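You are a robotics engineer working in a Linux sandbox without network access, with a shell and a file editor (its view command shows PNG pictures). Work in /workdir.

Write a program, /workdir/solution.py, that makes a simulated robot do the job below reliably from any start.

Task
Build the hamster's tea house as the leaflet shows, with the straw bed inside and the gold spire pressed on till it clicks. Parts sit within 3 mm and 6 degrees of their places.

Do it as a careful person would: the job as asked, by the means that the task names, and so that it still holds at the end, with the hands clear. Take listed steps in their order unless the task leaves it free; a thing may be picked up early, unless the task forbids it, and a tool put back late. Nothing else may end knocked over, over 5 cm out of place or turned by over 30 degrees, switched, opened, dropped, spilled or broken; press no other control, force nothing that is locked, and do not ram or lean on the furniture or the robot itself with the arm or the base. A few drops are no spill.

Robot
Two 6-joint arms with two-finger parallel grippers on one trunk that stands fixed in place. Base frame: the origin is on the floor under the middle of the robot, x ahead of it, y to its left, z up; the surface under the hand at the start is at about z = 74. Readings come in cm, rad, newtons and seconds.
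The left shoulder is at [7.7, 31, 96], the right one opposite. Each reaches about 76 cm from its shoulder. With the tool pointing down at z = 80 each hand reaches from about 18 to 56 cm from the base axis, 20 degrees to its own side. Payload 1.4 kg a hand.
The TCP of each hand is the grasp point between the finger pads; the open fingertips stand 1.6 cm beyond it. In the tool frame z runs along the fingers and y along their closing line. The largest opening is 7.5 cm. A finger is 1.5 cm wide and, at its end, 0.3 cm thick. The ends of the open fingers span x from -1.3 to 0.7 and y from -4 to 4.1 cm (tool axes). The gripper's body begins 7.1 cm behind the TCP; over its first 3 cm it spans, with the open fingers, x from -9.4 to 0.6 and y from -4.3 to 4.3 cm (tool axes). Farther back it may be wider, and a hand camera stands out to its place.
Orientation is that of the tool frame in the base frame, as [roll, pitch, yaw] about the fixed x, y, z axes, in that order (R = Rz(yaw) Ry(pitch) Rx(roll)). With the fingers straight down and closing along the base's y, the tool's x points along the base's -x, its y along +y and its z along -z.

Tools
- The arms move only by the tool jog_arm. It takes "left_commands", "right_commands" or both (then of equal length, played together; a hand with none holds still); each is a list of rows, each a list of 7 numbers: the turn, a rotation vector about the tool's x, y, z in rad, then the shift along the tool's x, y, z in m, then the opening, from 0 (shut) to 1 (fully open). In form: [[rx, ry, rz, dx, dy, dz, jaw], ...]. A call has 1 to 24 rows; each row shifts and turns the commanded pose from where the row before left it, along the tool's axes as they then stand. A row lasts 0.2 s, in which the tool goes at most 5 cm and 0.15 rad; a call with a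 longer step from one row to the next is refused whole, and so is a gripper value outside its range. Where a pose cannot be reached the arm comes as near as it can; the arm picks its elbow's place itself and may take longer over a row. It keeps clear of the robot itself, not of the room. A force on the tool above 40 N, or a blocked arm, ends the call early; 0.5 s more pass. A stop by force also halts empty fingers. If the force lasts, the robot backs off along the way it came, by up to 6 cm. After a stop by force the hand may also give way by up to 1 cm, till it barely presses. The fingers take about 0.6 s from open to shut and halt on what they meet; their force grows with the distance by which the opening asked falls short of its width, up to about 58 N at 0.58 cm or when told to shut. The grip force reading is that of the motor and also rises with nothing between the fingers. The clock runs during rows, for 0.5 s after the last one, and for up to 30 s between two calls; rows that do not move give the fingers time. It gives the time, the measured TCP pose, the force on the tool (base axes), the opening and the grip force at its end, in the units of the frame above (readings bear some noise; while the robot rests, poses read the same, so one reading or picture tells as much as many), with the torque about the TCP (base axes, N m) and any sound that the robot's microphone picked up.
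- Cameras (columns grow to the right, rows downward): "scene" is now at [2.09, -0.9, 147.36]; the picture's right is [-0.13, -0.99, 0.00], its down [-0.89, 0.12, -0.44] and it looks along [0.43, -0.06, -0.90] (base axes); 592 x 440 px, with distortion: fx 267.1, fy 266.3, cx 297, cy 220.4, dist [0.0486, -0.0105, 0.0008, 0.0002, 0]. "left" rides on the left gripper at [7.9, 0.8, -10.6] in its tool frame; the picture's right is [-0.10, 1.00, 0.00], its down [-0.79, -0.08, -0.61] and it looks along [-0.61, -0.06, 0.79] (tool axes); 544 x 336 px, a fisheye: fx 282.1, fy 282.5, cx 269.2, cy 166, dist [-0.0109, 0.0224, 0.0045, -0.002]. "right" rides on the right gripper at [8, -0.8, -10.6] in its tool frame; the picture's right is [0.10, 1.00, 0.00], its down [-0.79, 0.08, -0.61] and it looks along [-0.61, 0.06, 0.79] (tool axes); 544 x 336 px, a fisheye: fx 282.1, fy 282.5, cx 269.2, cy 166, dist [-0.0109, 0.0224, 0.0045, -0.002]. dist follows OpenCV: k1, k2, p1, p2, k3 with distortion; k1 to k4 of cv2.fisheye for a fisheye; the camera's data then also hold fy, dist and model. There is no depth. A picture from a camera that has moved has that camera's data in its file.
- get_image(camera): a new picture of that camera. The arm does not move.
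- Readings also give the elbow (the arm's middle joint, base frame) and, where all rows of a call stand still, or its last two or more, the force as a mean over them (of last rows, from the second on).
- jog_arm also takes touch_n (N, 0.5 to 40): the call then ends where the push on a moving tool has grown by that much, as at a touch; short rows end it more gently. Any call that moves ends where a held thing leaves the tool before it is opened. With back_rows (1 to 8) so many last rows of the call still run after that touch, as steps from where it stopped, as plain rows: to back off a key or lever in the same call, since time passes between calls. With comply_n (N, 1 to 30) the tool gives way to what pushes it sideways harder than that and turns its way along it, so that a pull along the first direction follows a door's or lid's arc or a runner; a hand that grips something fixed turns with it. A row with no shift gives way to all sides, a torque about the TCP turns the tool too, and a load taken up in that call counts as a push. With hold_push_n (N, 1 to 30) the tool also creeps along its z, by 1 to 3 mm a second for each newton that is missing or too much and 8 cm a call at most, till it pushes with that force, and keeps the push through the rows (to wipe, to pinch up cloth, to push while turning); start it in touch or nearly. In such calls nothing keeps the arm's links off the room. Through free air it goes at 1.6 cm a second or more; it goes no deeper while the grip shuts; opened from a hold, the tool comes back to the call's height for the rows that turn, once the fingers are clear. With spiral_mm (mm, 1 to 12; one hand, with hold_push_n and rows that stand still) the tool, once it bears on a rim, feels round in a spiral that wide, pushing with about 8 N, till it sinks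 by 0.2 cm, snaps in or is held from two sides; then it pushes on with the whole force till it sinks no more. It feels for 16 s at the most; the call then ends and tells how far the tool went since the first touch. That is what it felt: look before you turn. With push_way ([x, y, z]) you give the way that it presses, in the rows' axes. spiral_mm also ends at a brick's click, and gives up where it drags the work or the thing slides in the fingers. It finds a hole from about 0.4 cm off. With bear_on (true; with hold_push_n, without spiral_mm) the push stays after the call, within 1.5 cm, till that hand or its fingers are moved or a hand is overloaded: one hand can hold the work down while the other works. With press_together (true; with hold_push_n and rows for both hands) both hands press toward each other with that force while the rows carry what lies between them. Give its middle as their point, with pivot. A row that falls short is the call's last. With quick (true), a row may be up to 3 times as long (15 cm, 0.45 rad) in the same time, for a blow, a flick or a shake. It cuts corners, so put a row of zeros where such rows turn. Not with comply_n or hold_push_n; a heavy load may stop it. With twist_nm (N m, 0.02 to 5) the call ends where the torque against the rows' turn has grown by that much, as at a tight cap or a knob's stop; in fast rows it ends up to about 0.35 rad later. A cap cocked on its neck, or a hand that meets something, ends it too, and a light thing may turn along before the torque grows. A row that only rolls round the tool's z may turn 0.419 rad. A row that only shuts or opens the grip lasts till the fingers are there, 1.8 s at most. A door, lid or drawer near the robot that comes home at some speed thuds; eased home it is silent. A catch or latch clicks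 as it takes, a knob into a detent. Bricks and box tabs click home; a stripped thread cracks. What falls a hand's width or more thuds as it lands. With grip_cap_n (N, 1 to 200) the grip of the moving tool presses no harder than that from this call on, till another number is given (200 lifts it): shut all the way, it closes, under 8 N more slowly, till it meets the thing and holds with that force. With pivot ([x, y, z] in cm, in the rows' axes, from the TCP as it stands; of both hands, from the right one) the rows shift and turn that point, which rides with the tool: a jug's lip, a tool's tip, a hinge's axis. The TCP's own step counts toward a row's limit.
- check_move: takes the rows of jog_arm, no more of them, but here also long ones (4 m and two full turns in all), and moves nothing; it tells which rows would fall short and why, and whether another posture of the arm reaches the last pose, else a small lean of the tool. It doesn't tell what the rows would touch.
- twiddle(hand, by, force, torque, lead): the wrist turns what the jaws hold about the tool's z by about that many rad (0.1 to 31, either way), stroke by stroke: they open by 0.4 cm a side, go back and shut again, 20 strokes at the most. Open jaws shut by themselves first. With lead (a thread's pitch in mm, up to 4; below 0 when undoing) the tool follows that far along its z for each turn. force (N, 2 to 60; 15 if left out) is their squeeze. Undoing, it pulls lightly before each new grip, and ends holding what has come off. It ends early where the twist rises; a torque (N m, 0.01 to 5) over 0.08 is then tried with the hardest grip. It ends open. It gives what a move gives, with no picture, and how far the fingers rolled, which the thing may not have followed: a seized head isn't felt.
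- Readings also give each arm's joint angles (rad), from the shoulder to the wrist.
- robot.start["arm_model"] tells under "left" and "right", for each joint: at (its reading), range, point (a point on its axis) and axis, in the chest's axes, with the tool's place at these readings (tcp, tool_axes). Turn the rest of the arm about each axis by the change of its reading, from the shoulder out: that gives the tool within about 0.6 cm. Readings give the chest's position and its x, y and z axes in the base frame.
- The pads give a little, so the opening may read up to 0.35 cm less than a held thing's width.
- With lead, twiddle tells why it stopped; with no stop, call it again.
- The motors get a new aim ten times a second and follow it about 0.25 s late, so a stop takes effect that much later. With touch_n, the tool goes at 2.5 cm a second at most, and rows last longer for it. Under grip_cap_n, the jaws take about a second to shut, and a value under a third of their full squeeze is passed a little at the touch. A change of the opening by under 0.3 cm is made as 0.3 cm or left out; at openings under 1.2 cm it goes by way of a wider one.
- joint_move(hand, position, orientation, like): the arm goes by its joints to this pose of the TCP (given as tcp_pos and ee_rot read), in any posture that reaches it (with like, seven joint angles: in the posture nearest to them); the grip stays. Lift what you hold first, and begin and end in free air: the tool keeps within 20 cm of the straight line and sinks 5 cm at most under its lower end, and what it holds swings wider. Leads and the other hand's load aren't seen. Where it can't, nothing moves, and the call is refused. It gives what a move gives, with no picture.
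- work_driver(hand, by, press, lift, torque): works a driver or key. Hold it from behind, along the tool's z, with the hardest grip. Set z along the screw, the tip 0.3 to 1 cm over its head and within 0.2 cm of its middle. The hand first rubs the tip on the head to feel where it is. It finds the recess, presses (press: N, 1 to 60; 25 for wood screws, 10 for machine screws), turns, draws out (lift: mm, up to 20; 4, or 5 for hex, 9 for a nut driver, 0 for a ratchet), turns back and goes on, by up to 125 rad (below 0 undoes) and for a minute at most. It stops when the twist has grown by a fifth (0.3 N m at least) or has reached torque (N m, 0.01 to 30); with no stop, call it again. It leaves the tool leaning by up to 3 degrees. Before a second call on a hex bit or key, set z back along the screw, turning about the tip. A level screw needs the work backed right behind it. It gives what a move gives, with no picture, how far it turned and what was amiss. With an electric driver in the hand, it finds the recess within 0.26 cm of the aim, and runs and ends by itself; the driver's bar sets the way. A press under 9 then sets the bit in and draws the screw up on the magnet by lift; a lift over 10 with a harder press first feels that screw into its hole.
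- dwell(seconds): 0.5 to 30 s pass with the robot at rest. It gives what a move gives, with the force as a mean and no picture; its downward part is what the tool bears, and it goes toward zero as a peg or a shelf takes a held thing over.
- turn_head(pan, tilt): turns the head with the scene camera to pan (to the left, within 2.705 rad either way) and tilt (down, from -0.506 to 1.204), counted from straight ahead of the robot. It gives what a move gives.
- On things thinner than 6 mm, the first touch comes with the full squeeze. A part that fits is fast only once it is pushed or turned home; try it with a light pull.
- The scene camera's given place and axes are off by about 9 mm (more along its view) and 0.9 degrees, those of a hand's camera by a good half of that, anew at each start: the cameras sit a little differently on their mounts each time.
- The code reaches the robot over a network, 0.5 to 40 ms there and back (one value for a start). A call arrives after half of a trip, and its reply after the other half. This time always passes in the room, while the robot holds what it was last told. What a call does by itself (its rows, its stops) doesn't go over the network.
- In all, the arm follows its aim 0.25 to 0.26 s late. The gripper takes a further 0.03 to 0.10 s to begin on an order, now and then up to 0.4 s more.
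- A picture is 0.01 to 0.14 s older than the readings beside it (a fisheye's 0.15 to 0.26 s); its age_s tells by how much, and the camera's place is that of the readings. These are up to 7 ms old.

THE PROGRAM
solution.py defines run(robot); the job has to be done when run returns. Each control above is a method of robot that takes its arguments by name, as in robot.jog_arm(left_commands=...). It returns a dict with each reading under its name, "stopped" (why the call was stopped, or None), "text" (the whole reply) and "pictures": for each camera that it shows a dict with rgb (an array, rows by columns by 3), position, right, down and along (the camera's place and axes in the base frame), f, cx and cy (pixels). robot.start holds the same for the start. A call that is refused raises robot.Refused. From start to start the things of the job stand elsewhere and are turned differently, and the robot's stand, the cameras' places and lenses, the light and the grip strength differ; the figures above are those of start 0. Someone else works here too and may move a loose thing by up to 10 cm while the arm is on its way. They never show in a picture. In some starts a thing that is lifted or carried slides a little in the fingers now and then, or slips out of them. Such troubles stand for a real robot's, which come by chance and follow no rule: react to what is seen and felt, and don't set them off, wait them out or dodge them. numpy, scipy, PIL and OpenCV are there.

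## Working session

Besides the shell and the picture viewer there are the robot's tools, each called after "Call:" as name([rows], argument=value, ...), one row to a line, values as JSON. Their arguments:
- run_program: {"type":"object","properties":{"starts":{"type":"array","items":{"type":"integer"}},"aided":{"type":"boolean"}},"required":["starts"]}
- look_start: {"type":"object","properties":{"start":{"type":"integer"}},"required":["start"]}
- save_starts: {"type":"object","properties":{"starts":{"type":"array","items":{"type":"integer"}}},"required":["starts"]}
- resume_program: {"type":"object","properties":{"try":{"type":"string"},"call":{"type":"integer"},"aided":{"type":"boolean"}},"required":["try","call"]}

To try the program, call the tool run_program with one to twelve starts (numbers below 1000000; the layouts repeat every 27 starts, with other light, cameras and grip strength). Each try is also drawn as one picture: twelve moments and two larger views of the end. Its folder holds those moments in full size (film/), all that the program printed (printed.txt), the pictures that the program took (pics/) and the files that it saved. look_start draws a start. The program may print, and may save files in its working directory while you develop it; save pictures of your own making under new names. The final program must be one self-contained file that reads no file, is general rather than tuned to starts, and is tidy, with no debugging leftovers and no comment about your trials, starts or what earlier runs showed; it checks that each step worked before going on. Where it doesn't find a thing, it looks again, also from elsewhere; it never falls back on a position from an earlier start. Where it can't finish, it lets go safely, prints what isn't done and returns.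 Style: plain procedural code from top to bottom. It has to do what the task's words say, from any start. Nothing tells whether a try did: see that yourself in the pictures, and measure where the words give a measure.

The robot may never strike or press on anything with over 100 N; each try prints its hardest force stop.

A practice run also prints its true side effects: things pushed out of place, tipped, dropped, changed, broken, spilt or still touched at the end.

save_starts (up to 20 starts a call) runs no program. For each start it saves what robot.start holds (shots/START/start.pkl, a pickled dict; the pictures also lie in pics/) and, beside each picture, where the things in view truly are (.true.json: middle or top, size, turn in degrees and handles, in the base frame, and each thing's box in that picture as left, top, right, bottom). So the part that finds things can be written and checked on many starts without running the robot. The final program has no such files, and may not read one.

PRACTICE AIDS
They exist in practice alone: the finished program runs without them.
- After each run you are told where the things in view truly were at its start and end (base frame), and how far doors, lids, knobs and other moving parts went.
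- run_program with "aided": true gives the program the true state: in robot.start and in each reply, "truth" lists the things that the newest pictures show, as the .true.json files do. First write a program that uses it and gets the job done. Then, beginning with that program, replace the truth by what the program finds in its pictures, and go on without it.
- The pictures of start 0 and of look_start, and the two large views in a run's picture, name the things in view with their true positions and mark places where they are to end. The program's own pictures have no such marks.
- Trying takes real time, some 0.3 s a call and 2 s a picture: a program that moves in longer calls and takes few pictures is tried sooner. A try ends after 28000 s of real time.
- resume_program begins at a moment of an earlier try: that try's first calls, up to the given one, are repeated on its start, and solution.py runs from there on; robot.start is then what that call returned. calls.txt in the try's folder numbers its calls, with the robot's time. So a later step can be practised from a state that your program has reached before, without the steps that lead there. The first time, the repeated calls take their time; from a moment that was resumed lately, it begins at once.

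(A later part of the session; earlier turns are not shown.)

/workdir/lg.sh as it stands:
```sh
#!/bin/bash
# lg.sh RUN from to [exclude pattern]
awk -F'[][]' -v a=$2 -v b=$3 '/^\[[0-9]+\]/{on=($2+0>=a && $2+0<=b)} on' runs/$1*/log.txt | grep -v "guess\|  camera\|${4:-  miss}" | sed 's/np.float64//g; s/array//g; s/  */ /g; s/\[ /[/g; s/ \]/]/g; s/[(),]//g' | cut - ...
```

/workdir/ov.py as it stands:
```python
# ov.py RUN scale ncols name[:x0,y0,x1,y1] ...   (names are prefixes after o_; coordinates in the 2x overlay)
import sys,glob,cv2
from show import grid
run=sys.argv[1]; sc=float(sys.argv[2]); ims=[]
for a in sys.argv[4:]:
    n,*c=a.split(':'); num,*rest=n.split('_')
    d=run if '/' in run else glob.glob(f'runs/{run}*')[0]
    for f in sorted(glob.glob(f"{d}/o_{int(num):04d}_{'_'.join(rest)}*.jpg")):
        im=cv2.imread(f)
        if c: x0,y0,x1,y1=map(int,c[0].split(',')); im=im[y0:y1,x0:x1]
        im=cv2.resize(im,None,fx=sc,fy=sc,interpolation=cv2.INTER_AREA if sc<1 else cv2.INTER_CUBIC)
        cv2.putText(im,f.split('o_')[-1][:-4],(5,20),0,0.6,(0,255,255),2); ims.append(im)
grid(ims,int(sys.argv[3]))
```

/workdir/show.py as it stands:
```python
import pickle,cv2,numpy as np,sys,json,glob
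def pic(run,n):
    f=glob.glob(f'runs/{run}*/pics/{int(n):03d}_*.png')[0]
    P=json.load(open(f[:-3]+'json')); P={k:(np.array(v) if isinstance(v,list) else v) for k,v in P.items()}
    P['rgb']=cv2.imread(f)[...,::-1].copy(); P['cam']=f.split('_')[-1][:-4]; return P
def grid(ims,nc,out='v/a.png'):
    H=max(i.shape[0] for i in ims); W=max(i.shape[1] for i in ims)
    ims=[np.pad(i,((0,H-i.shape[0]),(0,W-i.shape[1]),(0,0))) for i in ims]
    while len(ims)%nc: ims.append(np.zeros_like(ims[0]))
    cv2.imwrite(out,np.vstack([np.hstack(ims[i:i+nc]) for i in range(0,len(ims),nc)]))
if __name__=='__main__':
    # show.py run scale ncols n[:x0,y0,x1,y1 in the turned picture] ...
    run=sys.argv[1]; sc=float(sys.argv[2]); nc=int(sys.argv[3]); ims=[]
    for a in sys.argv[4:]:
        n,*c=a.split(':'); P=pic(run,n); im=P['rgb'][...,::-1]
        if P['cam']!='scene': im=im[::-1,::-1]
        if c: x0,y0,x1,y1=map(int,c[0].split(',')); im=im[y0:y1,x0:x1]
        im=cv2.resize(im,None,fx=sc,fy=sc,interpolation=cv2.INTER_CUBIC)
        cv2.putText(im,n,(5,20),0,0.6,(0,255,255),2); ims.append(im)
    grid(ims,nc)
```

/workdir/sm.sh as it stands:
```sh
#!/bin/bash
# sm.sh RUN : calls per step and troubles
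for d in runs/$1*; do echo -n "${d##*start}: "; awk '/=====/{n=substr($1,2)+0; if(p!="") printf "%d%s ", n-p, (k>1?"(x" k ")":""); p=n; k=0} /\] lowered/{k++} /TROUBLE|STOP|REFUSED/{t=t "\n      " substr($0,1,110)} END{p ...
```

Call:
run_program(starts=[114,118,100,83,90,94,62,65,75,78,55,58])

```text
start 114: the program ran to its end; ended at 2019 s after 1389 calls; force stops 1, the hardest at 40 N; side effects: none; picture: runs/028_start114/film.png
truly, at the start (base frame, cm): straw bed block middle [21.8, 23.3, 76.1], turned 127.0 degrees; grooved corner post middle [49.1, 9.0, 80.3], turned -90.0 degrees; grooved corner post middle [49.1, 14.8, 80.3], turned -90.0 degrees; grooved corner post middle [49.1, 20.6, 80.3], turned -90.0 degrees; grooved corner post middle [49.1, 26.4, 80.3], turned -90.0 degrees; paper-paned wall middle [42.5, 21.0, 79.2], turned -90.0 degrees; round-window wall middle [29.1, 13.5, 79.2], turned -90.0 degrees; round-window wall middle [29.1, 24.5, 79.2], turned -90.0 degrees; doorway wall middle [36.5, 12.5, 79.2], turned -90.0 degrees; wide lower roof middle [43.5, -29.0, 77.1], turned -90.0 degrees; red upper storey middle [43.1, -45.0, 77.5], turned -49.0 degrees; pointed top roof middle [26.5, -22.9, 78.2], turned 10.0 degrees; veranda railing middle [34.8, -41.5, 77.5], turned -90.0 degrees; veranda railing middle [29.3, -41.5, 77.5], turned -90.0 degrees; gold roof spire middle [53.8, -33.6, 74.6], turned -144.0 degrees; tea house floor middle [37.3, -9.0, 76.4], turned -90.0 degrees
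truly, at the end (base frame, cm): straw bed block middle [38.8, -8.9, 77.5], turned -90.0 degrees; grooved corner post middle [43.1, -14.4, 80.5], turned -180.0 degrees; grooved corner post middle [34.7, -14.4, 80.5], turned 180.0 degrees; grooved corner post middle [43.1, -3.6, 80.5], turned -180.0 degrees; grooved corner post middle [34.6, -3.6, 80.5], turned -180.0 degrees; round-window wall middle [38.9, -14.4, 80.4], turned 180.0 degrees; round-window wall middle [38.8, -3.6, 80.4], turned -180.0 degrees; doorway wall middle [34.7, -9.0, 80.4], turned -90.0 degrees; wide lower roof middle [38.8, -8.9, 84.8], turned 90.0 degrees; red upper storey middle [38.8, -8.9, 86.4], turned 0.0 degrees; pointed top roof middle [38.9, -8.9, 89.9], turned 0.0 degrees; veranda railing middle [30.6, -4.0, 77.7], turned 90.0 degrees; veranda railing middle [30.7, -14.0, 77.7], turned 90.0 degrees; gold roof spire middle [38.9, -8.9, 93.2], turned 1.0 degrees; tea house floor middle [37.3, -9.0, 76.4], turned -90.0 degrees; tea house kit board middle [37.3, -9.0, 75.4], turned -90.0 degrees
The tea house is built.

start 118: the program ran to its end; ended at 3088 s after 2056 calls; force stops 1, the hardest at 40 N; side effects: none; picture: runs/028_start118/film.png
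truly, at the start (base frame, cm): straw bed block middle [28.5, 16.5, 76.3], turned -63.0 degrees; grooved corner post middle [54.1, 24.0, 80.3], turned -90.0 degrees; grooved corner post middle [54.1, 29.8, 80.3], turned -90.0 degrees; grooved corner post middle [54.1, 35.6, 80.3], turned -90.0 degrees; grooved corner post middle [54.1, 41.4, 80.3], turned -90.0 degrees; paper-paned wall middle [47.5, 36.0, 79.2], turned -90.0 degrees; round-window wall middle [34.1, 28.5, 79.2], turned -90.0 degrees; round-window wall middle [34.1, 39.5, 79.2], turned -90.0 degrees; doorway wall middle [41.5, 27.5, 79.2], turned -90.0 degrees; wide lower roof middle [48.5, -14.0, 77.1], turned -90.0 degrees; red upper storey middle [47.2, -34.1, 77.2], turned -25.0 degrees; pointed top roof middle [33.8, -10.5, 78.2], turned -90.0 degrees; veranda railing middle [39.8, -26.5, 77.5], turned -90.0 degrees; veranda railing middle [34.3, -26.5, 77.5], turned -90.0 degrees; gold roof spire middle [26.1, -1.6, 74.7], turned -86.0 degrees; tea house floor middle [42.3, 6.0, 76.4], turned -90.0 degrees
truly, at the end (base frame, cm): straw bed block middle [43.8, 5.9, 77.5], turned -90.0 degrees; grooved corner post middle [48.1, 0.6, 80.5], turned -90.0 degrees; grooved corner post middle [39.7, 0.6, 80.5], turned -90.0 degrees; grooved corner post middle [48.1, 11.5, 80.5], turned -90.0 degrees; grooved corner post middle [39.7, 11.4, 80.5], turned -90.0 degrees; paper-paned wall middle [48.1, 6.1, 80.4], turned 90.0 degrees; round-window wall middle [43.9, 0.6, 80.4], turned 0.0 degrees; doorway wall middle [39.7, 6.0, 80.4], turned -90.0 degrees; wide lower roof middle [43.9, 6.1, 84.8], turned -90.0 degrees; red upper storey middle [44.0, 6.1, 86.4], turned 90.0 degrees; pointed top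 roof middle [44.0, 6.1, 89.9], turned 0.0 degrees; veranda railing middle [35.7, 11.0, 77.7], turned -90.0 degrees; veranda railing middle [35.5, 1.0, 77.7], turned -90.0 degrees; gold roof spire middle [44.0, 6.1, 93.2], turned -123.0 degrees
The tea house is built.

start 100: the program ran to its end; ended at 1966 s after 1525 calls; force stops 0; side effects: none; picture: runs/028_start100/film.png
truly, at the start (base frame, cm): straw bed block middle [60.5, -10.0, 76.3], turned -90.0 degrees; grooved corner post middle [59.1, 14.0, 80.3], turned -90.0 degrees; grooved corner post middle [59.1, 19.8, 80.3], turned -90.0 degrees; grooved corner post middle [59.1, 25.6, 80.3], turned -90.0 degrees; grooved corner post middle [59.1, 31.4, 80.3], turned -90.0 degrees; paper-paned wall middle [52.5, 26.0, 79.2], turned -90.0 degrees; round-window wall middle [39.1, 18.5, 79.2], turned -90.0 degrees; round-window wall middle [39.1, 29.5, 79.2], turned -90.0 degrees; doorway wall middle [46.5, 17.5, 79.2], turned -90.0 degrees; wide lower roof middle [53.5, -24.0, 77.1], turned -90.0 degrees; red upper storey middle [58.8, -37.5, 77.5], turned -94.0 degrees; pointed top roof middle [37.1, -17.6, 78.2], turned 171.0 degrees; veranda railing middle [44.8, -36.5, 77.5], turned -90.0 degrees; veranda railing middle [39.3, -36.5, 77.5], turned -90.0 degrees; gold roof spire middle [31.5, -9.8, 74.6], turned -6.0 degrees
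truly, at the end (base frame, cm): straw bed block middle [48.9, -4.0, 77.5], turned -90.0 degrees; grooved corner post middle [53.1, -9.4, 80.5], turned -90.0 degrees; grooved corner post middle [44.7, -9.4, 80.5], turned 180.0 degrees; grooved corner post middle [53.1, 1.4, 80.5], turned -90.0 degrees; grooved corner post middle [44.7, 1.4, 80.5], turned -90.0 degrees; paper-paned wall middle [53.1, -4.0, 80.4], turned -90.0 degrees; round-window wall middle [48.9, -9.4, 80.4], turned 180.0 degrees; round-window wall middle [48.9, 1.4, 80.4], turned 0.0 degrees; doorway wall middle [44.7, -4.0, 80.4], turned -90.0 degrees; wide lower roof middle [48.9, -3.9, 84.8], turned -90.0 degrees; red upper storey middle [49.0, -3.8, 86.4], turned -90.0 degrees; pointed top roof middle [49.0, -3.8, 89.9], turned 180.0 degrees; veranda railing middle [40.7, 1.0, 77.7], turned 90.0 degrees; veranda railing middle [40.7, -8.9, 77.7], turned 90.0 degrees; gold roof spire middle [49.0, -3.8, 93.2], turned -17.0 degrees
The tea house is built.

start 83: the program ran to its end; ended at 1766 s after 1447 calls; force stops 0; side effects: none; picture: runs/028_start83/film.png
truly, at the start (base frame, cm): straw bed block middle [36.7, 12.5, 76.0], turned -103.0 degrees; grooved corner post middle [64.1, 24.0, 80.3], turned -90.0 degrees; grooved corner post middle [64.1, 29.8, 80.3], turned -90.0 degrees; grooved corner post middle [64.1, 35.6, 80.3], turned -90.0 degrees; grooved corner post middle [64.1, 41.4, 80.3], turned -90.0 degrees; paper-paned wall middle [57.5, 36.0, 79.2], turned -90.0 degrees; round-window wall middle [44.1, 28.5, 79.2], turned -90.0 degrees; round-window wall middle [44.1, 39.5, 79.2], turned -90.0 degrees; doorway wall middle [51.5, 27.5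, 79.2], turned -90.0 degrees; wide lower roof middle [58.5, -14.0, 77.1], turned -90.0 degrees; red upper storey middle [57.5, -34.7, 76.9], turned -117.0 degrees; pointed top roof middle [40.7, -16.7, 78.2], turned 86.0 degrees; veranda railing middle [49.8, -26.5, 77.5], turned -90.0 degrees; veranda railing middle [44.3, -26.5, 77.5], turned -90.0 degrees; gold roof spire middle [40.7, -1.1, 76.4], turned -2.0 degrees; tea house floor middle [52.3, 6.0, 76.4], turned -90.0 degrees
truly, at the end (base frame, cm): straw bed block middle [53.8, 6.1, 77.5], turned 91.0 degrees; grooved corner post middle [58.1, 0.6, 80.5], turned -90.0 degrees; grooved corner post middle [49.6, 0.6, 80.5], turned -90.0 degrees; grooved corner post middle [58.1, 11.4, 80.5], turned -90.0 degrees; grooved corner post middle [49.6, 11.4, 80.5], turned -90.0 degrees; paper-paned wall middle [58.1, 6.0, 80.4], turned -90.0 degrees; round-window wall middle [53.8, 0.6, 80.4], turned 0.0 degrees; round-window wall middle [53.8, 11.4, 80.4], turned 180.0 degrees; doorway wall middle [49.7, 5.9, 80.4], turned -90.0 degrees; wide lower roof middle [53.9, 6.0, 84.8], turned -90.0 degrees; red upper storey middle [53.9, 5.9, 86.4], turned -90.0 degrees; pointed top roof middle [54.0, 5.9, 89.9], turned 90.0 degrees; veranda railing middle [45.7, 11.0, 77.7], turned -90.0 degrees; veranda railing middle [45.6, 1.0, 77.7], turned -90.0 degrees; gold roof spire middle [54.0, 5.9, 93.2], turned 163.0 degrees
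The tea house is built.

start 90: the program ran to its end; ended at 2195 s after 1587 calls; force stops 1, the hardest at 40 N; side effects: none; picture: runs/028_start90/film.png
truly, at the start (base frame, cm): straw bed block middle [33.9, 11.0, 76.3], turned 124.0 degrees; grooved corner post middle [59.1, 9.0, 80.3], turned -90.0 degrees; grooved corner post middle [59.1, 14.8, 80.3], turned -90.0 degrees; grooved corner post middle [59.1, 20.6, 80.3], turned -90.0 degrees; grooved corner post middle [59.1, 26.4, 80.3], turned -90.0 degrees; paper-paned wall middle [52.5, 21.0, 79.2], turned -90.0 degrees; round-window wall middle [39.1, 13.5, 79.2], turned -90.0 degrees; round-window wall middle [39.1, 24.5, 79.2], turned -90.0 degrees; doorway wall middle [46.5, 12.5, 79.2], turned -90.0 degrees; wide lower roof middle [57.9, -46.4, 76.8], turned 77.0 degrees; red upper storey middle [42.5, -50.4, 76.7], turned -82.0 degrees; pointed top roof middle [38.8, -25.5, 78.2], turned -90.0 degrees; veranda railing middle [44.8, -41.5, 77.5], turned -90.0 degrees; veranda railing middle [39.3, -41.5, 77.5], turned -90.0 degrees; gold roof spire middle [34.2, -18.8, 76.4], turned 11.0 degrees; tea house floor middle [47.3, -9.0, 76.4], turned -90.0 degrees
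truly, at the end (base frame, cm): straw bed block middle [48.8, -9.1, 77.5], turned 90.0 degrees; grooved corner post middle [44.5, -14.5, 80.5], turned 180.0 degrees; grooved corner post middle [53.0, -3.7, 80.5], turned -90.0 degrees; grooved corner post middle [44.6, -3.6, 80.5], turned -90.0 degrees; round-window wall middle [48.8, -14.5, 80.4], turned 180.0 degrees; round-window wall middle [48.8, -3.7, 80.4], turned 0.0 degrees; doorway wall middle [44.5, -9.1, 80.4], turned -90.0 degrees; wide lower roof middle [48.7, -9.1, 84.9], turned 90.0 degrees; red upper storey middle [48.7, -9.1, 86.4], turned 0.0 degrees; pointed top roof middle [48.6, -9.2, 90.0], turned -90.0 degrees; veranda railing middle [40.5, -4.1, 77.7], turned 90.0 degrees; veranda railing middle [40.6, -14.0, 77.7], turned 90.0 degrees; gold roof spire middle [64.6, -8.8, 74.6], turned -98.0 degrees
Stopped: there is no way to grip the spire. Not in place: spire.

start 94: the program ran to its end; ended at 1660 s after 1222 calls; force stops 0; side effects: none; picture: runs/028_start94/film.png
truly, at the start (base frame, cm): straw bed block middle [37.5, 18.5, 76.3], turned -23.0 degrees; grooved corner post middle [59.1, 24.0, 80.3], turned -90.0 degrees; grooved corner post middle [59.1, 29.8, 80.3], turned -90.0 degrees; grooved corner post middle [59.1, 35.6, 80.3], turned -90.0 degrees; grooved corner post middle [59.1, 41.4, 80.3], turned -90.0 degrees; paper-paned wall middle [52.5, 36.0, 79.2], turned -90.0 degrees; round-window wall middle [39.1, 28.5, 79.2], turned -90.0 degrees; round-window wall middle [39.1, 39.5, 79.2], turned -90.0 degrees; doorway wall middle [46.5, 27.5, 79.2], turned -90.0 degrees; wide lower roof middle [53.5, -14.0, 77.1], turned -90.0 degrees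; red upper storey middle [44.7, -35.1, 76.8], turned 55.0 degrees; pointed top roof middle [39.1, -12.1, 78.2], turned 21.0 degrees; veranda railing middle [44.8, -26.5, 77.5], turned -90.0 degrees; veranda railing middle [39.3, -26.5, 77.5], turned -90.0 degrees; gold roof spire middle [62.5, 4.5, 76.4], turned 69.0 degrees
truly, at the end (base frame, cm): straw bed block middle [48.8, 6.1, 77.5], turned -89.0 degrees; grooved corner post middle [53.0, 0.6, 80.5], turned -90.0 degrees; grooved corner post middle [44.6, 0.6, 80.5], turned -90.0 degrees; grooved corner post middle [44.6, 11.5, 80.5], turned -90.0 degrees; paper-paned wall middle [53.0, 6.1, 80.4], turned 90.0 degrees; round-window wall middle [48.9, 0.6, 80.4], turned 0.0 degrees; round-window wall middle [48.9, 11.5, 80.4], turned 180.0 degrees; doorway wall middle [44.6, 6.1, 80.4], turned -90.0 degrees; wide lower roof middle [48.9, 6.1, 84.8], turned -90.0 degrees; red upper storey middle [48.9, 6.0, 86.4], turned -180.0 degrees; pointed top roof middle [48.9, 6.0, 89.9], turned 0.0 degrees; veranda railing middle [40.6, 11.0, 77.7], turned -89.0 degrees; veranda railing middle [40.6, 1.1, 77.7], turned -90.0 degrees; gold roof spire middle [48.9, 6.0, 93.2], turned 71.0 degrees
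The tea house is built.

start 62: the program ran to its end; ended at 3048 s after 2006 calls; force stops 0; side effects: none; picture: runs/028_start62/film.png
truly, at the start (base frame, cm): straw bed block middle [46.8, 8.8, 76.3], turned 95.0 degrees; grooved corner post middle [54.1, 14.0, 80.3], turned -90.0 degrees; grooved corner post middle [54.1, 19.8, 80.3], turned -90.0 degrees; grooved corner post middle [54.1, 25.6, 80.3], turned -90.0 degrees; grooved corner post middle [54.1, 31.4, 80.3], turned -90.0 degrees; paper-paned wall middle [47.5, 26.0, 79.2], turned -90.0 degrees; round-window wall middle [34.1, 18.5, 79.2], turned -90.0 degrees; round-window wall middle [34.1, 29.5, 79.2], turned -90.0 degrees; doorway wall middle [41.5, 17.5, 79.2], turned -90.0 degrees; wide lower roof middle [48.5, -24.0, 77.1], turned -90.0 degrees; red upper storey middle [44.6, -46.7, 76.5], turned 104.0 degrees; pointed top roof middle [30.0, -21.5, 78.2], turned -170.0 degrees; veranda railing middle [39.8, -36.5, 77.5], turned -90.0 degrees; veranda railing middle [34.3, -36.5, 77.5], turned -90.0 degrees; gold roof spire middle [61.2, -40.0, 74.6], turned -153.0 degrees; tea house floor middle [42.3, -4.0, 76.4], turned -90.0 degrees
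truly, at the end (base frame, cm): straw bed block middle [43.8, -3.9, 77.5], turned 90.0 degrees; grooved corner post middle [48.1, -9.3, 80.5], turned -90.0 degrees; grooved corner post middle [39.7, -9.4, 80.5], turned 180.0 degrees; grooved corner post middle [48.0, 1.5, 80.5], turned -90.0 degrees; grooved corner post middle [39.6, 1.4, 80.5], turned -90.0 degrees; paper-paned wall middle [48.1, -4.0, 80.4], turned -90.0 degrees; round-window wall middle [43.9, -9.4, 80.4], turned 180.0 degrees; round-window wall middle [43.9, 1.5, 80.4], turned 0.0 degrees; doorway wall middle [39.7, -4.0, 80.4], turned -90.0 degrees; wide lower roof middle [43.9, -3.9, 84.8], turned -90.0 degrees; red upper storey middle [43.9, -3.9, 86.4], turned -90.0 degrees; pointed top roof middle [44.0, -3.9, 89.9], turned 90.0 degrees; veranda railing middle [35.6, 1.0, 77.7], turned 90.0 degrees; veranda railing middle [35.7, -8.9, 77.7], turned 90.0 degrees; gold roof spire middle [44.0, -3.9, 93.3], turned 103.0 degrees
Stopped: the spire is nowhere to be seen. Not in place: spire.

start 65: the program ran to its end; ended at 1689 s after 1183 calls; force stops 0; side effects: none; picture: runs/028_start65/film.png
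truly, at the start (base frame, cm): straw bed block middle [53.2, 34.6, 76.3], turned 5.0 degrees; grooved corner post middle [59.1, 14.0, 80.3], turned -90.0 degrees; grooved corner post middle [59.1, 19.8, 80.3], turned -90.0 degrees; grooved corner post middle [59.1, 25.6, 80.3], turned -90.0 degrees; grooved corner post middle [59.1, 31.4, 80.3], turned -90.0 degrees; paper-paned wall middle [52.5, 26.0, 79.2], turned -90.0 degrees; round-window wall middle [39.1, 18.5, 79.2], turned -90.0 degrees; round-window wall middle [39.1, 29.5, 79.2], turned -90.0 degrees; doorway wall middle [46.5, 17.5, 79.2], turned -90.0 degrees; wide lower roof middle [53.5, -24.0, 77.1], turned -90.0 degrees; red upper storey middle [59.5, -45.5, 76.7], turned 106.0 degrees; pointed top roof middle [38.8, -20.5, 78.2], turned -90.0 degrees; veranda railing middle [44.8, -36.5, 77.5], turned -90.0 degrees; veranda railing middle [39.3, -36.5, 77.5], turned -90.0 degrees; gold roof spire middle [33.3, -5.2, 76.4], turned 0.0 degrees; tea house floor middle [47.3, -4.0, 76.4], turned -90.0 degrees
truly, at the end (base frame, cm): straw bed block middle [48.8, -3.9, 77.5], turned 90.0 degrees; grooved corner post middle [53.1, -9.3, 80.5], turned -90.0 degrees; grooved corner post middle [44.7, -9.3, 80.5], turned -180.0 degrees; grooved corner post middle [53.1, 1.5, 80.5], turned -90.0 degrees; grooved corner post middle [44.7, 1.5, 80.5], turned -90.0 degrees; paper-paned wall middle [53.1, -3.9, 80.4], turned -90.0 degrees; round-window wall middle [48.9, -9.3, 80.4], turned 180.0 degrees; round-window wall middle [48.9, 1.5, 80.4], turned 0.0 degrees; doorway wall middle [44.7, -3.9, 80.4], turned -90.0 degrees; wide lower roof middle [48.9, -3.9, 84.8], turned -90.0 degrees; red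 upper storey middle [49.0, -3.9, 86.4], turned 90.0 degrees; pointed top roof middle [49.0, -4.0, 89.9], turned -90.0 degrees; veranda railing middle [40.6, 1.0, 77.7], turned 90.0 degrees; veranda railing middle [40.7, -8.9, 77.7], turned 90.0 degrees; gold roof spire middle [49.0, -4.0, 93.2], turned 177.0 degrees
The tea house is built.

start 75: the program ran to its end; ended at 1487 s after 1206 calls; force stops 0; side effects: none; picture: runs/028_start75/film.png
truly, at the start (base frame, cm): straw bed block middle [38.5, 11.0, 76.3], turned 153.0 degrees; grooved corner post middle [64.1, 24.0, 80.3], turned -90.0 degrees; grooved corner post middle [64.1, 29.8, 80.3], turned -90.0 degrees; grooved corner post middle [64.1, 35.6, 80.3], turned -90.0 degrees; grooved corner post middle [64.1, 41.4, 80.3], turned -90.0 degrees; paper-paned wall middle [57.5, 36.0, 79.2], turned -90.0 degrees; round-window wall middle [44.1, 28.5, 79.2], turned -90.0 degrees; round-window wall middle [44.1, 39.5, 79.2], turned -90.0 degrees; doorway wall middle [51.5, 27.5, 79.2], turned -90.0 degrees; wide lower roof middle [58.5, -14.0, 77.1], turned -90.0 degrees; red upper storey middle [38.5, -19.6, 77.5], turned -26.0 degrees; pointed top roof middle [37.9, -2.0, 78.2], turned -88.0 degrees; veranda railing middle [49.8, -26.5, 77.5], turned -90.0 degrees; veranda railing middle [44.3, -26.5, 77.5], turned -90.0 degrees; gold roof spire middle [46.4, -32.4, 76.4], turned 146.0 degrees
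truly, at the end (base frame, cm): straw bed block middle [53.8, 6.0, 77.5], turned 90.0 degrees; grooved corner post middle [58.0, 0.6, 80.5], turned -90.0 degrees; grooved corner post middle [49.6, 0.6, 80.5], turned -90.0 degrees; grooved corner post middle [58.1, 11.4, 80.5], turned -90.0 degrees; grooved corner post middle [49.6, 11.4, 80.5], turned -90.0 degrees; paper-paned wall middle [58.0, 5.9, 80.4], turned -90.0 degrees; round-window wall middle [53.8, 0.6, 80.4], turned 180.0 degrees; round-window wall middle [53.9, 11.4, 80.4], turned 180.0 degrees; doorway wall middle [49.7, 6.0, 80.4], turned -90.0 degrees; wide lower roof middle [53.9, 5.9, 84.8], turned -90.0 degrees; red upper storey middle [53.9, 6.0, 86.4], turned 0.0 degrees; pointed top roof middle [53.9, 6.0, 89.9], turned -90.0 degrees; veranda railing middle [45.6, 11.0, 77.7], turned -90.0 degrees; veranda railing middle [45.6, 1.1, 77.7], turned -90.0 degrees; gold roof spire middle [53.9, 6.0, 93.2], turned 161.0 degrees
The tea house is built.

start 78: the program ran to its end; ended at 2844 s after 2618 calls; force stops 0; side effects: none; picture: runs/028_start78/film.png
truly, at the start (base frame, cm): straw bed block middle [22.7, -11.9, 76.3], turned 124.0 degrees; grooved corner post middle [49.1, 9.0, 80.3], turned -90.0 degrees; grooved corner post middle [49.1, 14.8, 80.3], turned -90.0 degrees; grooved corner post middle [49.1, 20.6, 80.3], turned -90.0 degrees; grooved corner post middle [49.1, 26.4, 80.3], turned -90.0 degrees; paper-paned wall middle [42.5, 21.0, 79.2], turned -90.0 degrees; round-window wall middle [29.1, 13.5, 79.2], turned -90.0 degrees; round-window wall middle [29.1, 24.5, 79.2], turned -90.0 degrees; doorway wall middle [36.5, 12.5, 79.2],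 turned -90.0 degrees; wide lower roof middle [43.5, -29.0, 77.1], turned -90.0 degrees; red upper storey middle [34.6, -50.4, 76.7], turned -172.0 degrees; pointed top roof middle [23.0, -25.3, 78.2], turned -164.0 degrees; veranda railing middle [34.8, -41.5, 77.5], turned -90.0 degrees; veranda railing middle [29.3, -41.5, 77.5], turned -90.0 degrees; gold roof spire middle [34.5, -37.1, 76.4], turned -2.0 degrees; tea house floor middle [37.3, -9.0, 76.4], turned -90.0 degrees
truly, at the end (base frame, cm): straw bed block middle [38.8, -9.0, 77.5], turned 91.0 degrees; grooved corner post middle [43.1, -14.4, 80.5], turned -179.0 degrees; grooved corner post middle [34.7, -14.4, 80.5], turned -179.0 degrees; grooved corner post middle [43.0, -3.5, 80.5], turned -90.0 degrees; grooved corner post middle [34.6, -3.6, 80.5], turned 180.0 degrees; paper-paned wall middle [43.1, -8.9, 80.4], turned -90.0 degrees; round-window wall middle [38.8, -14.3, 80.4], turned 180.0 degrees; round-window wall middle [38.8, -3.6, 80.4], turned -180.0 degrees; doorway wall middle [34.7, -8.9, 80.4], turned -90.0 degrees; wide lower roof middle [43.5, -29.0, 77.1], turned -90.0 degrees; red upper storey middle [34.6, -50.6, 76.6], turned -177.0 degrees; pointed top roof middle [23.0, -25.3, 78.2], turned -164.0 degrees; veranda railing middle [30.7, -4.0, 77.7], turned 90.0 degrees; veranda railing middle [30.5, -14.5, 78.7], turned 88.0 degrees; gold roof spire middle [34.5, -37.1, 76.4], turned -3.0 degrees; tea house floor middle [37.4, -9.0, 76.4], turned -90.0 degrees
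Stopped: the railing does not go in. Not in place: railing, wide roof, storey, pointed roof, spire.

start 55: the program ran to its end; ended at 361 s after 166 calls; force stops 0; side effects: none; picture: runs/028_start55/film.png
truly, at the start (base frame, cm): straw bed block middle [28.7, 34.6, 76.3], turned 100.0 degrees; grooved corner post middle [54.1, 19.0, 80.3], turned -90.0 degrees; grooved corner post middle [54.1, 24.8, 80.3], turned -90.0 degrees; grooved corner post middle [54.1, 30.6, 80.3], turned -90.0 degrees; grooved corner post middle [54.1, 36.4, 80.3], turned -90.0 degrees; paper-paned wall middle [47.5, 31.0, 79.2], turned -90.0 degrees; round-window wall middle [34.1, 23.5, 79.2], turned -90.0 degrees; round-window wall middle [34.1, 34.5, 79.2], turned -90.0 degrees; doorway wall middle [41.5, 22.5, 79.2], turned -90.0 degrees; wide lower roof middle [48.5, -19.0, 77.1], turned -90.0 degrees; red upper storey middle [47.3, -39.2, 77.1], turned 33.0 degrees; pointed top roof middle [32.3, -15.8, 78.2], turned -175.0 degrees; veranda railing middle [39.8, -31.5, 77.5], turned -90.0 degrees; veranda railing middle [34.3, -31.5, 77.5], turned -90.0 degrees; gold roof spire middle [29.8, -29.6, 76.4], turned 2.0 degrees
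truly, at the end (base frame, cm): straw bed block middle [28.7, 34.6, 76.3], turned 100.0 degrees; grooved corner post middle [54.1, 19.0, 80.3], turned -90.0 degrees; grooved corner post middle [54.1, 24.8, 80.3], turned -90.0 degrees; grooved corner post middle [54.1, 30.6, 80.3], turned -90.0 degrees; grooved corner post middle [54.1, 36.4, 80.3], turned -90.0 degrees; paper-paned wall middle [47.5, 31.0, 79.2], turned -90.0 degrees; round-window wall middle [34.1, 23.5, 79.2], turned -90.0 degrees; round-window wall middle [34.3, 34.5, 79.3], turned -90.0 degrees; doorway wall middle [41.5, 22.5, 79.2], turned -90.0 degrees; wide lower roof middle [48.5, -19.0, 77.1], turned -90.0 degrees; red upper storey middle [47.3, -39.2, 77.1], turned 33.0 degrees; pointed top roof middle [32.3, -15.8, 78.2], turned -175.0 degrees; veranda railing middle [39.8, -31.5, 77.5], turned -90.0 degrees; veranda railing middle [34.3, -31.5, 77.5], turned -90.0 degrees; gold roof spire middle [29.8, -29.9, 76.4], turned -87.0 degrees
Stopped: the fingers have missed the bed. Not in place: bed, post, post, post, post, wall, wall, wall, wall, railing, railing, wide roof, storey, pointed roof, spire.

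start 58: the program ran to its end; ended at 1367 s after 1063 calls; force stops 0; side effects: none; picture: runs/028_start58/film.png
truly, at the start (base frame, cm): straw bed block middle [26.5, 7.8, 75.9], turned -4.0 degrees; grooved corner post middle [54.1, 29.0, 80.3], turned -90.0 degrees; grooved corner post middle [54.1, 34.8, 80.3], turned -90.0 degrees; grooved corner post middle [54.1, 40.6, 80.3], turned -90.0 degrees; grooved corner post middle [54.1, 46.4, 80.3], turned -90.0 degrees; paper-paned wall middle [47.5, 41.0, 79.2], turned -90.0 degrees; round-window wall middle [34.1, 33.5, 79.2], turned -90.0 degrees; round-window wall middle [34.1, 44.5, 79.2], turned -90.0 degrees; doorway wall middle [41.5, 32.5, 79.2], turned -90.0 degrees; wide lower roof middle [48.5, -9.0, 77.1], turned -90.0 degrees; red upper storey middle [45.8, -23.7, 77.5], turned 29.0 degrees; pointed top roof middle [32.2, -10.4, 78.2], turned 106.0 degrees; veranda railing middle [39.8, -21.5, 77.5], turned -90.0 degrees; veranda railing middle [34.3, -21.5, 77.5], turned -90.0 degrees; gold roof spire middle [52.7, -29.2, 74.6], turned 98.0 degrees; tea house floor middle [42.3, 11.0, 76.4], turned -90.0 degrees
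truly, at the end (base frame, cm): straw bed block middle [43.8, 11.1, 77.5], turned -90.0 degrees; grooved corner post middle [48.1, 5.7, 80.5], turned -90.0 degrees; grooved corner post middle [39.6, 5.6, 80.5], turned -90.0 degrees; grooved corner post middle [39.6, 16.5, 80.5], turned -90.0 degrees; paper-paned wall middle [48.0, 11.1, 80.4], turned 90.0 degrees; round-window wall middle [43.8, 5.6, 80.4], turned 180.0 degrees; doorway wall middle [39.6, 11.0, 80.4], turned 90.0 degrees; wide lower roof middle [43.9, 11.1, 84.8], turned -90.0 degrees; red upper storey middle [43.9, 11.1, 86.4], turned 90.0 degrees; pointed top roof middle [44.0, 11.0, 89.9], turned 180.0 degrees; veranda railing middle [35.6, 16.0, 77.7], turned -90.0 degrees; veranda railing middle [35.6, 6.0, 77.7], turned -90.0 degrees; gold roof spire middle [44.0, 11.0, 93.2], turned -97.0 degrees; tea house floor middle [42.3, 11.0, 76.4], turned -90.0 degrees; tea house kit board middle [42.3, 11.0, 75.4], turned -90.0 degrees
The tea house is built.
```

```bash
cd /workdir && ./sm.sh 028 12
```

```text
100: 166 66 225(x5) 65 61 60 78 80 83 78 68 104(x2) 73 65 69 160 | real 3654.12
114: 11 218(x2) 53 67 47 69 59 58 57 83 62 55 135 60 58 273(x2) | real 4351.76
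      [888] STOP right stopped in row 5 (right hand): the held thing left the tool; the commanded pose is now the me
      [889] TROUBLE the wide roof has slipped from the fingers
      [917] STOP right stopped in row 6 (right hand): the held thing left the tool; the commanded pose is now the me
      [918] TROUBLE the wide roof has slipped from the fingers
      [1217] STOP left stopped in row 4 (left hand): the force on the tool passed its limit at 40 N (the readings ar
      [1218] TROUBLE the arm was stopped
118: 126 71 47 62 69 63 83 81 79 76 78 73 68 62 137(x2) 857 | real 4450.10
      [102] STOP left stopped in row 10 (left hand): the held thing left the tool; the commanded pose is now the mea
      [103] TROUBLE the arm was stopped
      [166] STOP left stopped in row 2 (left hand): the force on the tool passed its limit at 40 N (the readings are
      [167] TROUBLE the arm was stopped
      [1391] TROUBLE the spire is nowhere to be seen
      [1555] TROUBLE the spire is nowhere to be seen
      [1644] TROUBLE the spire is nowhere to be seen
      [1901] TROUBLE the spire is nowhere to be seen
55: 6 136 | real 457.29
      [48] TROUBLE the fingers have missed the bed
      [63] TROUBLE the fingers have missed the bed
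      [78] TROUBLE the fingers have missed the bed
      [94] TROUBLE the fingers have missed the bed
      [110] TROUBLE the fingers have missed the bed
      [128] TROUBLE the fingers have missed the bed
      [145] TROUBLE the fingers have missed the bed
      [160] TROUBLE the fingers have missed the bed
58: 6 59 57 67 52 65 81 74 64 58 61 77 75 69 53 121 | real 2775.15
62: 60 75 75 67 117(x2) 42 85 73 72 86 63 101(x2) 64 57 87 858 | real 4583.59
      [1076] STOP right stopped in row 5 (right hand): the held thing left the tool; the commanded pose is now the m
      [1077] TROUBLE the pointed roof has slipped from the fingers
      [1350] TROUBLE the spire has slipped from the fingers
      [1432] TROUBLE the spire is nowhere to be seen
      [1520] TROUBLE the spire is nowhere to be seen
      [1645] TROUBLE the spire is nowhere to be seen
      [1733] TROUBLE the spire is nowhere to be seen
      [1827] TROUBLE the spire is nowhere to be seen
      [1915] TROUBLE the spire is nowhere to be seen
      [2004] TROUBLE the spire is nowhere to be seen
65: 6 64 52 67 54 50 72 64 97 117 68 72 48 64 45 219 | real 3127.84
75: 6 69 62 70 62 72 81 97 92 124(x2) 105(x2) 80 39 62 50 111 | real 2833.89
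78: 6 81 46 64 51 72 58 95 106 77 93(x2) 1845(x64) | real 5570.31
      [1041] TROUBLE the railing does not go in
      [1286] TROUBLE the railing does not go in
      [1508] TROUBLE the railing does not go in
      [1729] TROUBLE the railing does not go in
      [1967] TROUBLE the railing does not go in
      [2182] TROUBLE the railing does not go in
      [2384] TROUBLE the railing does not go in
      [2610] TROUBLE the railing does not go in
83: 12 80 79 58 74 62 79 76 65 338(x6) 71 70 101 74 57 127 | real 3440.67
90: 6 85 168(x3) 59 69 55 68 64 83 154(x3) 67 50 71 59 84 421(x2) | real 4311.81
      [1265] STOP right stopped in row 10 (right hand): the force on the tool passed its limit at 40 N (the readings
      [1266] TROUBLE the arm was stopped
      [1528] TROUBLE the spire has slipped from the fingers
      [1549] TROUBLE there is no way to grip the spire
      [1557] TROUBLE there is no way to grip the spire
      [1564] TROUBLE there is no way to grip the spire
      [1571] TROUBLE there is no way to grip the spire
      [1578] TROUBLE there is no way to grip the spire
      [1585] TROUBLE there is no way to grip the spire
94: 66 61 62 61 70 68 75 64 76 65 92 60 92 72 58 156 | real 3280.55
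      [37] TROUBLE there is no way to grip the spire
```

```bash
cd /workdir && ./lg.sh 028_start55 24 170 'miss \[.*step\|widen\|follow\|lower \| look ' 170 | head -64
```

```text
[24] ===== surveyed robot t 38.70 real 36.46 cpu 5.29
[25] find spire 0.54 t [-13.74 -30.49 1.06] r [10.4 107.3 -7.6]
[30] find spire 0.86 t [-14.12 -30.7 0.73] r [-2.1 90. 2.2]
[30] hemmed in spire False
[30] hemmed in pointed roof False
[30] hemmed in storey False
[30] ===== step 0 bed robot t 45.80 real 51.36 cpu 7.46
[30] plan left 5.15 open 6.60 lean 29.93 t [-14.95 36.08 2.22] r [120.7 -101.4 32.3] to t [1.5 0. 1.2] r [0. 0. 0.] 0.3 0
[35] part bed 0.92 [0.84 0.18 0.04 -0.95 1.06 -0.11] t [-13.65 33.59 0.04] r [-0.8 1.1 9.9]
[35] find bed 0.85 t [-13.63 33.6 0.01] r [-0.4 -0.6 -170.1]
[35] plan left 5.34 open 6.60 lean 30.39 t [-14.09 36.28 2.2] r [120.3 -101. 32.4] to t [1.5 0. 1.2] r [0. 0. 0.] 0.3 0
[40] part bed 0.87 [0. 0. -0. -0.19 -0.01 0.06] t [-13.63 33.6 0.] r [-0.6 0.3 10.]
[43] part bed 0.90 [0.01 0. -0.02 -0.1 0.08 -0.05] t [-13.62 33.6 -0.02] r [-0.7 0.4 9.9]
[47] grasp miss [0.06 0.02 0.02 0. -0. 0.]
[48] gap 2.70 force 0.00
[48] TROUBLE the fingers have missed the bed
[51] plan left 5.81 open 5.20 lean 0.79 t [-13.61 33.63 2.08] r [137.2 -115.3 0.4] to t [1.5 0. 1.2] r [0. 0. 180.] 0.3 0
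[56] part bed 0.81 [0.02 0. -0.02 0.79 0.1 0.17] t [-13.6 33.62 -0.04] r [0.1 0.4 10.1]
[56] find bed 0.83 t [-13.6 33.63 -0.04] r [0.7 0.1 10.1]
[59] part bed 0.83 [-0.02 -0.01 -0.02 0.02 0.16 -0.07] t [-13.62 33.62 -0.05] r [0.8 0.3 10.]
[62] grasp miss [-0.02 0.03 0.04 0. -0. 0.01]
[63] gap 1.29 force 0.00
[63] TROUBLE the fingers have missed the bed
[66] plan left 7.41 open 6.60 lean 29.20 t [-14.07 36.25 2.2] r [121.2 -101.5 31.4] to t [1.5 0. 1.2] r [0. 0. 0.] 0.3 0
[71] part bed 0.88 [-0.4 0.02 -0.01 -0.25 -0.05 -0.11] t [-14.01 33.64 -0.07] r [0.5 0.3 9.9]
[71] find bed 0.82 t [-14.01 33.63 -0.08] r [0.3 0.2 9.9]
[74] part bed 0.87 [0.03 0.01 -0.03 -0.25 0. 0.01] t [-13.98 33.64 -0.11] r [0. 0.2 9.9]
[77] grasp miss [0.07 0.06 -0.01 0. -0. 0.]
[78] gap 2.66 force 0.10
[78] TROUBLE the fingers have missed the bed
[81] plan left 6.66 open 5.60 lean 22.46 t [-14.4 36.08 2.05] r [103.9 123.8 -20.9] to t [1.5 0. 1.2] r [0. 0. 0.] 0.3 0
[87] part bed 0.87 [0.16 0.1 -0.06 -0.71 -0.82 0.26] t [-13.81 33.73 -0.17] r [-0.8 -0.5 10.2]
[87] find bed 0.85 t [-13.81 33.76 -0.13] r [-0.8 -0.7 10.2]
[90] part bed 0.89 [0.03 -0.04 -0.06 -0.29 -0.13 0.07] t [-13.78 33.72 -0.19] r [-1.1 -0.8 10.3]
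[93] grasp miss [0.04 0.01 -0.07 -0. -0.01 0.01]
[94] gap 1.70 force 0.00
[94] TROUBLE the fingers have missed the bed
[97] plan left 7.63 open 5.60 lean 1.33 t [-13.81 33.75 1.91] r [138. -115.2 2.1] to t [1.5 0. 1.2] r [0. 0. 180.] 0.3 0
[103] part bed 0.84 [-0.14 -0.19 0.02 0.73 -0.15 -0.44] t [-13.92 33.53 -0.17] r [-0.4 -1. 9.8]
[103] find bed 0.85 t [-13.91 33.54 -0.16] r [0.3 -1.2 9.9]
[106] part bed 0.84 [-0.02 -0.01 0.01 0.27 0.12 -0.02] t [-13.93 33.54 -0.15] r [0.6 -1.1 9.8]
[109] grasp miss [-0.1 -0.04 -0.08 0. 0. -0.]
[110] gap 1.70 force 0.00
[110] TROUBLE the fingers have missed the bed
[113] plan left 9.12 open 5.60 lean 22.03 t [-14.39 35.96 2.03] r [104.1 123.3 -19.] to t [1.5 0. 1.2] r [0. 0. 0.] 0.3 0
[119] part bed 0.89 [0.17 0.18 -0.05 -1.1 -0.35 0.26] t [-13.76 33.71 -0.2] r [-0.5 -1.3 10.1]
[119] find bed 0.88 t [-13.78 33.77 -0.14] r [0.9 -1. -170.]
[122] part bed 0.90 [-0.02 -0.08 -0.06 -0.35 -0.41 0.19] t [-13.8 33.69 -0.2] r [-1. -1. 10.2]
[127] grasp miss [0.06 0.04 -0.04 0. -0.01 0.]
[128] gap 1.74 force 0.00
[128] TROUBLE the fingers have missed the bed
[131] plan left 9.14 open 6.60 lean 31.12 t [-14.31 36.38 1.96] r [120.3 -101.1 34.4] to t [1.5 0. 1.2] r [0. 0. 0.] 0.3 0
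[137] part bed 0.86 [-0.09 -0.08 0.01 -0.03 -0.05 -0.32] t [-13.88 33.61 -0.19] r [-1.1 -1. 9.9]
[137] find bed 0.83 t [-13.91 33.62 -0.08] r [-0.2 0.2 9.9]
[140] part bed 0.90 [-0.06 -0. -0.02 -0.23 -0.07 -0.03] t [-13.97 33.62 -0.09] r [-0.5 0.2 9.9]
[144] grasp miss [-0.03 0.02 -0.02 -0. -0. 0.]
[145] gap 2.74 force 0.10
[145] TROUBLE the fingers have missed the bed
[148] plan left 9.13 open 5.60 lean 0.50 t [-13.96 33.64 2.01] r [137.4 -115.6 0.3] to t [1.5 0. 1.2] r [0. 0. 180.] 0.3 0
[153] part bed 0.85 [0.03 -0.08 -0.02 0.62 -0.09 0.01] t [-13.93 33.54 -0.11] r [0.2 0.1 9.9]
[153] find bed 0.84 t [-13.93 33.56 -0.13] r [0.6 -0.2 9.8]
[156] part bed 0.87 [-0.03 -0.05 -0. 0.14 -0.28 -0.] t [-13.95 33.51 -0.14] r [0.7 -0.5 9.8]
[159] grasp miss [0.1 0.04 0.08 0. -0.01 -0.]
[160] gap 1.70 force 0.20
```

```bash
cd /workdir && grep -h "mount\|\] look" runs/028_start55/log.txt | sed 's/array//g; s/np.float64//g; s/  */ /g' | head -12 | cut -c1-150; grep -h "mount" runs/028_start*/log.txt | sed 's/  */ /g' | cut -c1-80; python3 ov.py 028_start55 0.6 2 14_mount 43 59
```

```text
[14] mount left 0.48 [-0.51 -0.07 0.03 -0. -0.01 -0.01]
[16] look [('left', (0.87), ([ 1.16, -1.18, -1.23, 0.74, -2.22, 0.21]))]
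[21] mount right 0.86 [-0.09 -0.04 -0.13 0. 0. -0.02]
[23] look [('right', (0.87), ([ 0.08, -0.11, -0.11, 0.68, -0.52, -1.18]))]
[30] look [('right', (0.87), ([ 0.35, -0.07, 0.16, 0.49, -0.53, -0.3 ]))]
[35] look [('left', (0.92), ([-1. , -0.05, -0.28, -0.54, -0.84, 0.47]))]
[40] look [('left', (0.9), ([ 0.14, 0.02, 0.04, 0.18, -0.18, -0.22]))]
[43] look [('left', (0.85), ([-0.12, -0.12, -0.06, -0.16, 0.18, 0.08]))]
[56] look [('left', (0.85), ([-0.38, 0.73, 0.16, 0.4 , -0.64, 0.2 ]))]
[59] look [('left', (0.83), ([ 0.02, -0.06, -0.08, -0.04, 0.22, -0.12]))]
[71] look [('left', (0.64), ([-0.18, 0.11, -0.08, 0.24, -0.3 , 0.06]))]
[74] look [('left', (0.73), ([-0.04, -0.06, -0.06, -0.03, -0.06, -0.04]))]
[14] mount left 0.87 [-0. -0.08 -0.52 0. 0.01 0. ]
[21] mount right 0.90 [-0.33 0.22 0.18 0. 0. -0.01]
[14] mount left 0.88 [-0.76 -0.54 0.71 0.01 0. -0. ]
[21] mount right 0.88 [-0.18 -0.2 0.02 0. 0.01 -0. ]
[14] mount left 0.86 [ 0.29 -0.02 0.07 -0.01 0. -0. ]
[21] mount right 0.90 [-0.1 0.23 0.01 -0. 0. -0. ]
[14] mount left 0.48 [-0.51 -0.07 0.03 -0. -0.01 -0.01]
[21] mount right 0.86 [-0.09 -0.04 -0.13 0. 0. -0.02]
[14] mount left 0.92 [-0.12 0.37 0.52 -0.01 0.01 0.01]
[21] mount right 0.86 [-0.16 -0.61 -0.31 0.01 0. -0.01]
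[14] mount left 0.90 [-0.23 -0.01 -0.45 0. -0.01 0.01]
[21] mount right 0.86 [ 0.5 -0.06 0.17 -0.01 0.01 -0. ]
[14] mount left 0.86 [ 0.49 -0.2 -0.68 -0. 0. 0. ]
[21] mount right 0.87 [ 0.06 -0.23 -0.32 -0.01 0. 0.01]
[14] mount left 0.89 [ 0.18 -0.28 -0.59 -0. -0. -0. ]
[21] mount right 0.92 [-0.72 0.26 1.3 -0. -0. 0. ]
[14] mount left 0.88 [-0.03 0.01 -0.12 0. 0.01 -0. ]
[21] mount right 0.83 [-0.12 -0.47 0.18 0.01 0. -0.01]
[14] mount left 0.89 [ 0.78 0.2 -0.23 -0.01 0.01 0. ]
[21] mount right 0.89 [ 0.39 -0.36 -0.65 0.01 0. -0.01]
[14] mount left 0.90 [ 0.04 0.04 0.12 -0. 0.01 0. ]
[21] mount right 0.87 [-0.51 0.44 -0.04 -0. -0. -0.01]
[14] mount left 0.87 [ 0.5 0.29 -0.69 -0.01 0.01 -0. ]
[21] mount right 0.91 [ 0.73 -0.07 -1.05 0. 0.01 -0. ]
```

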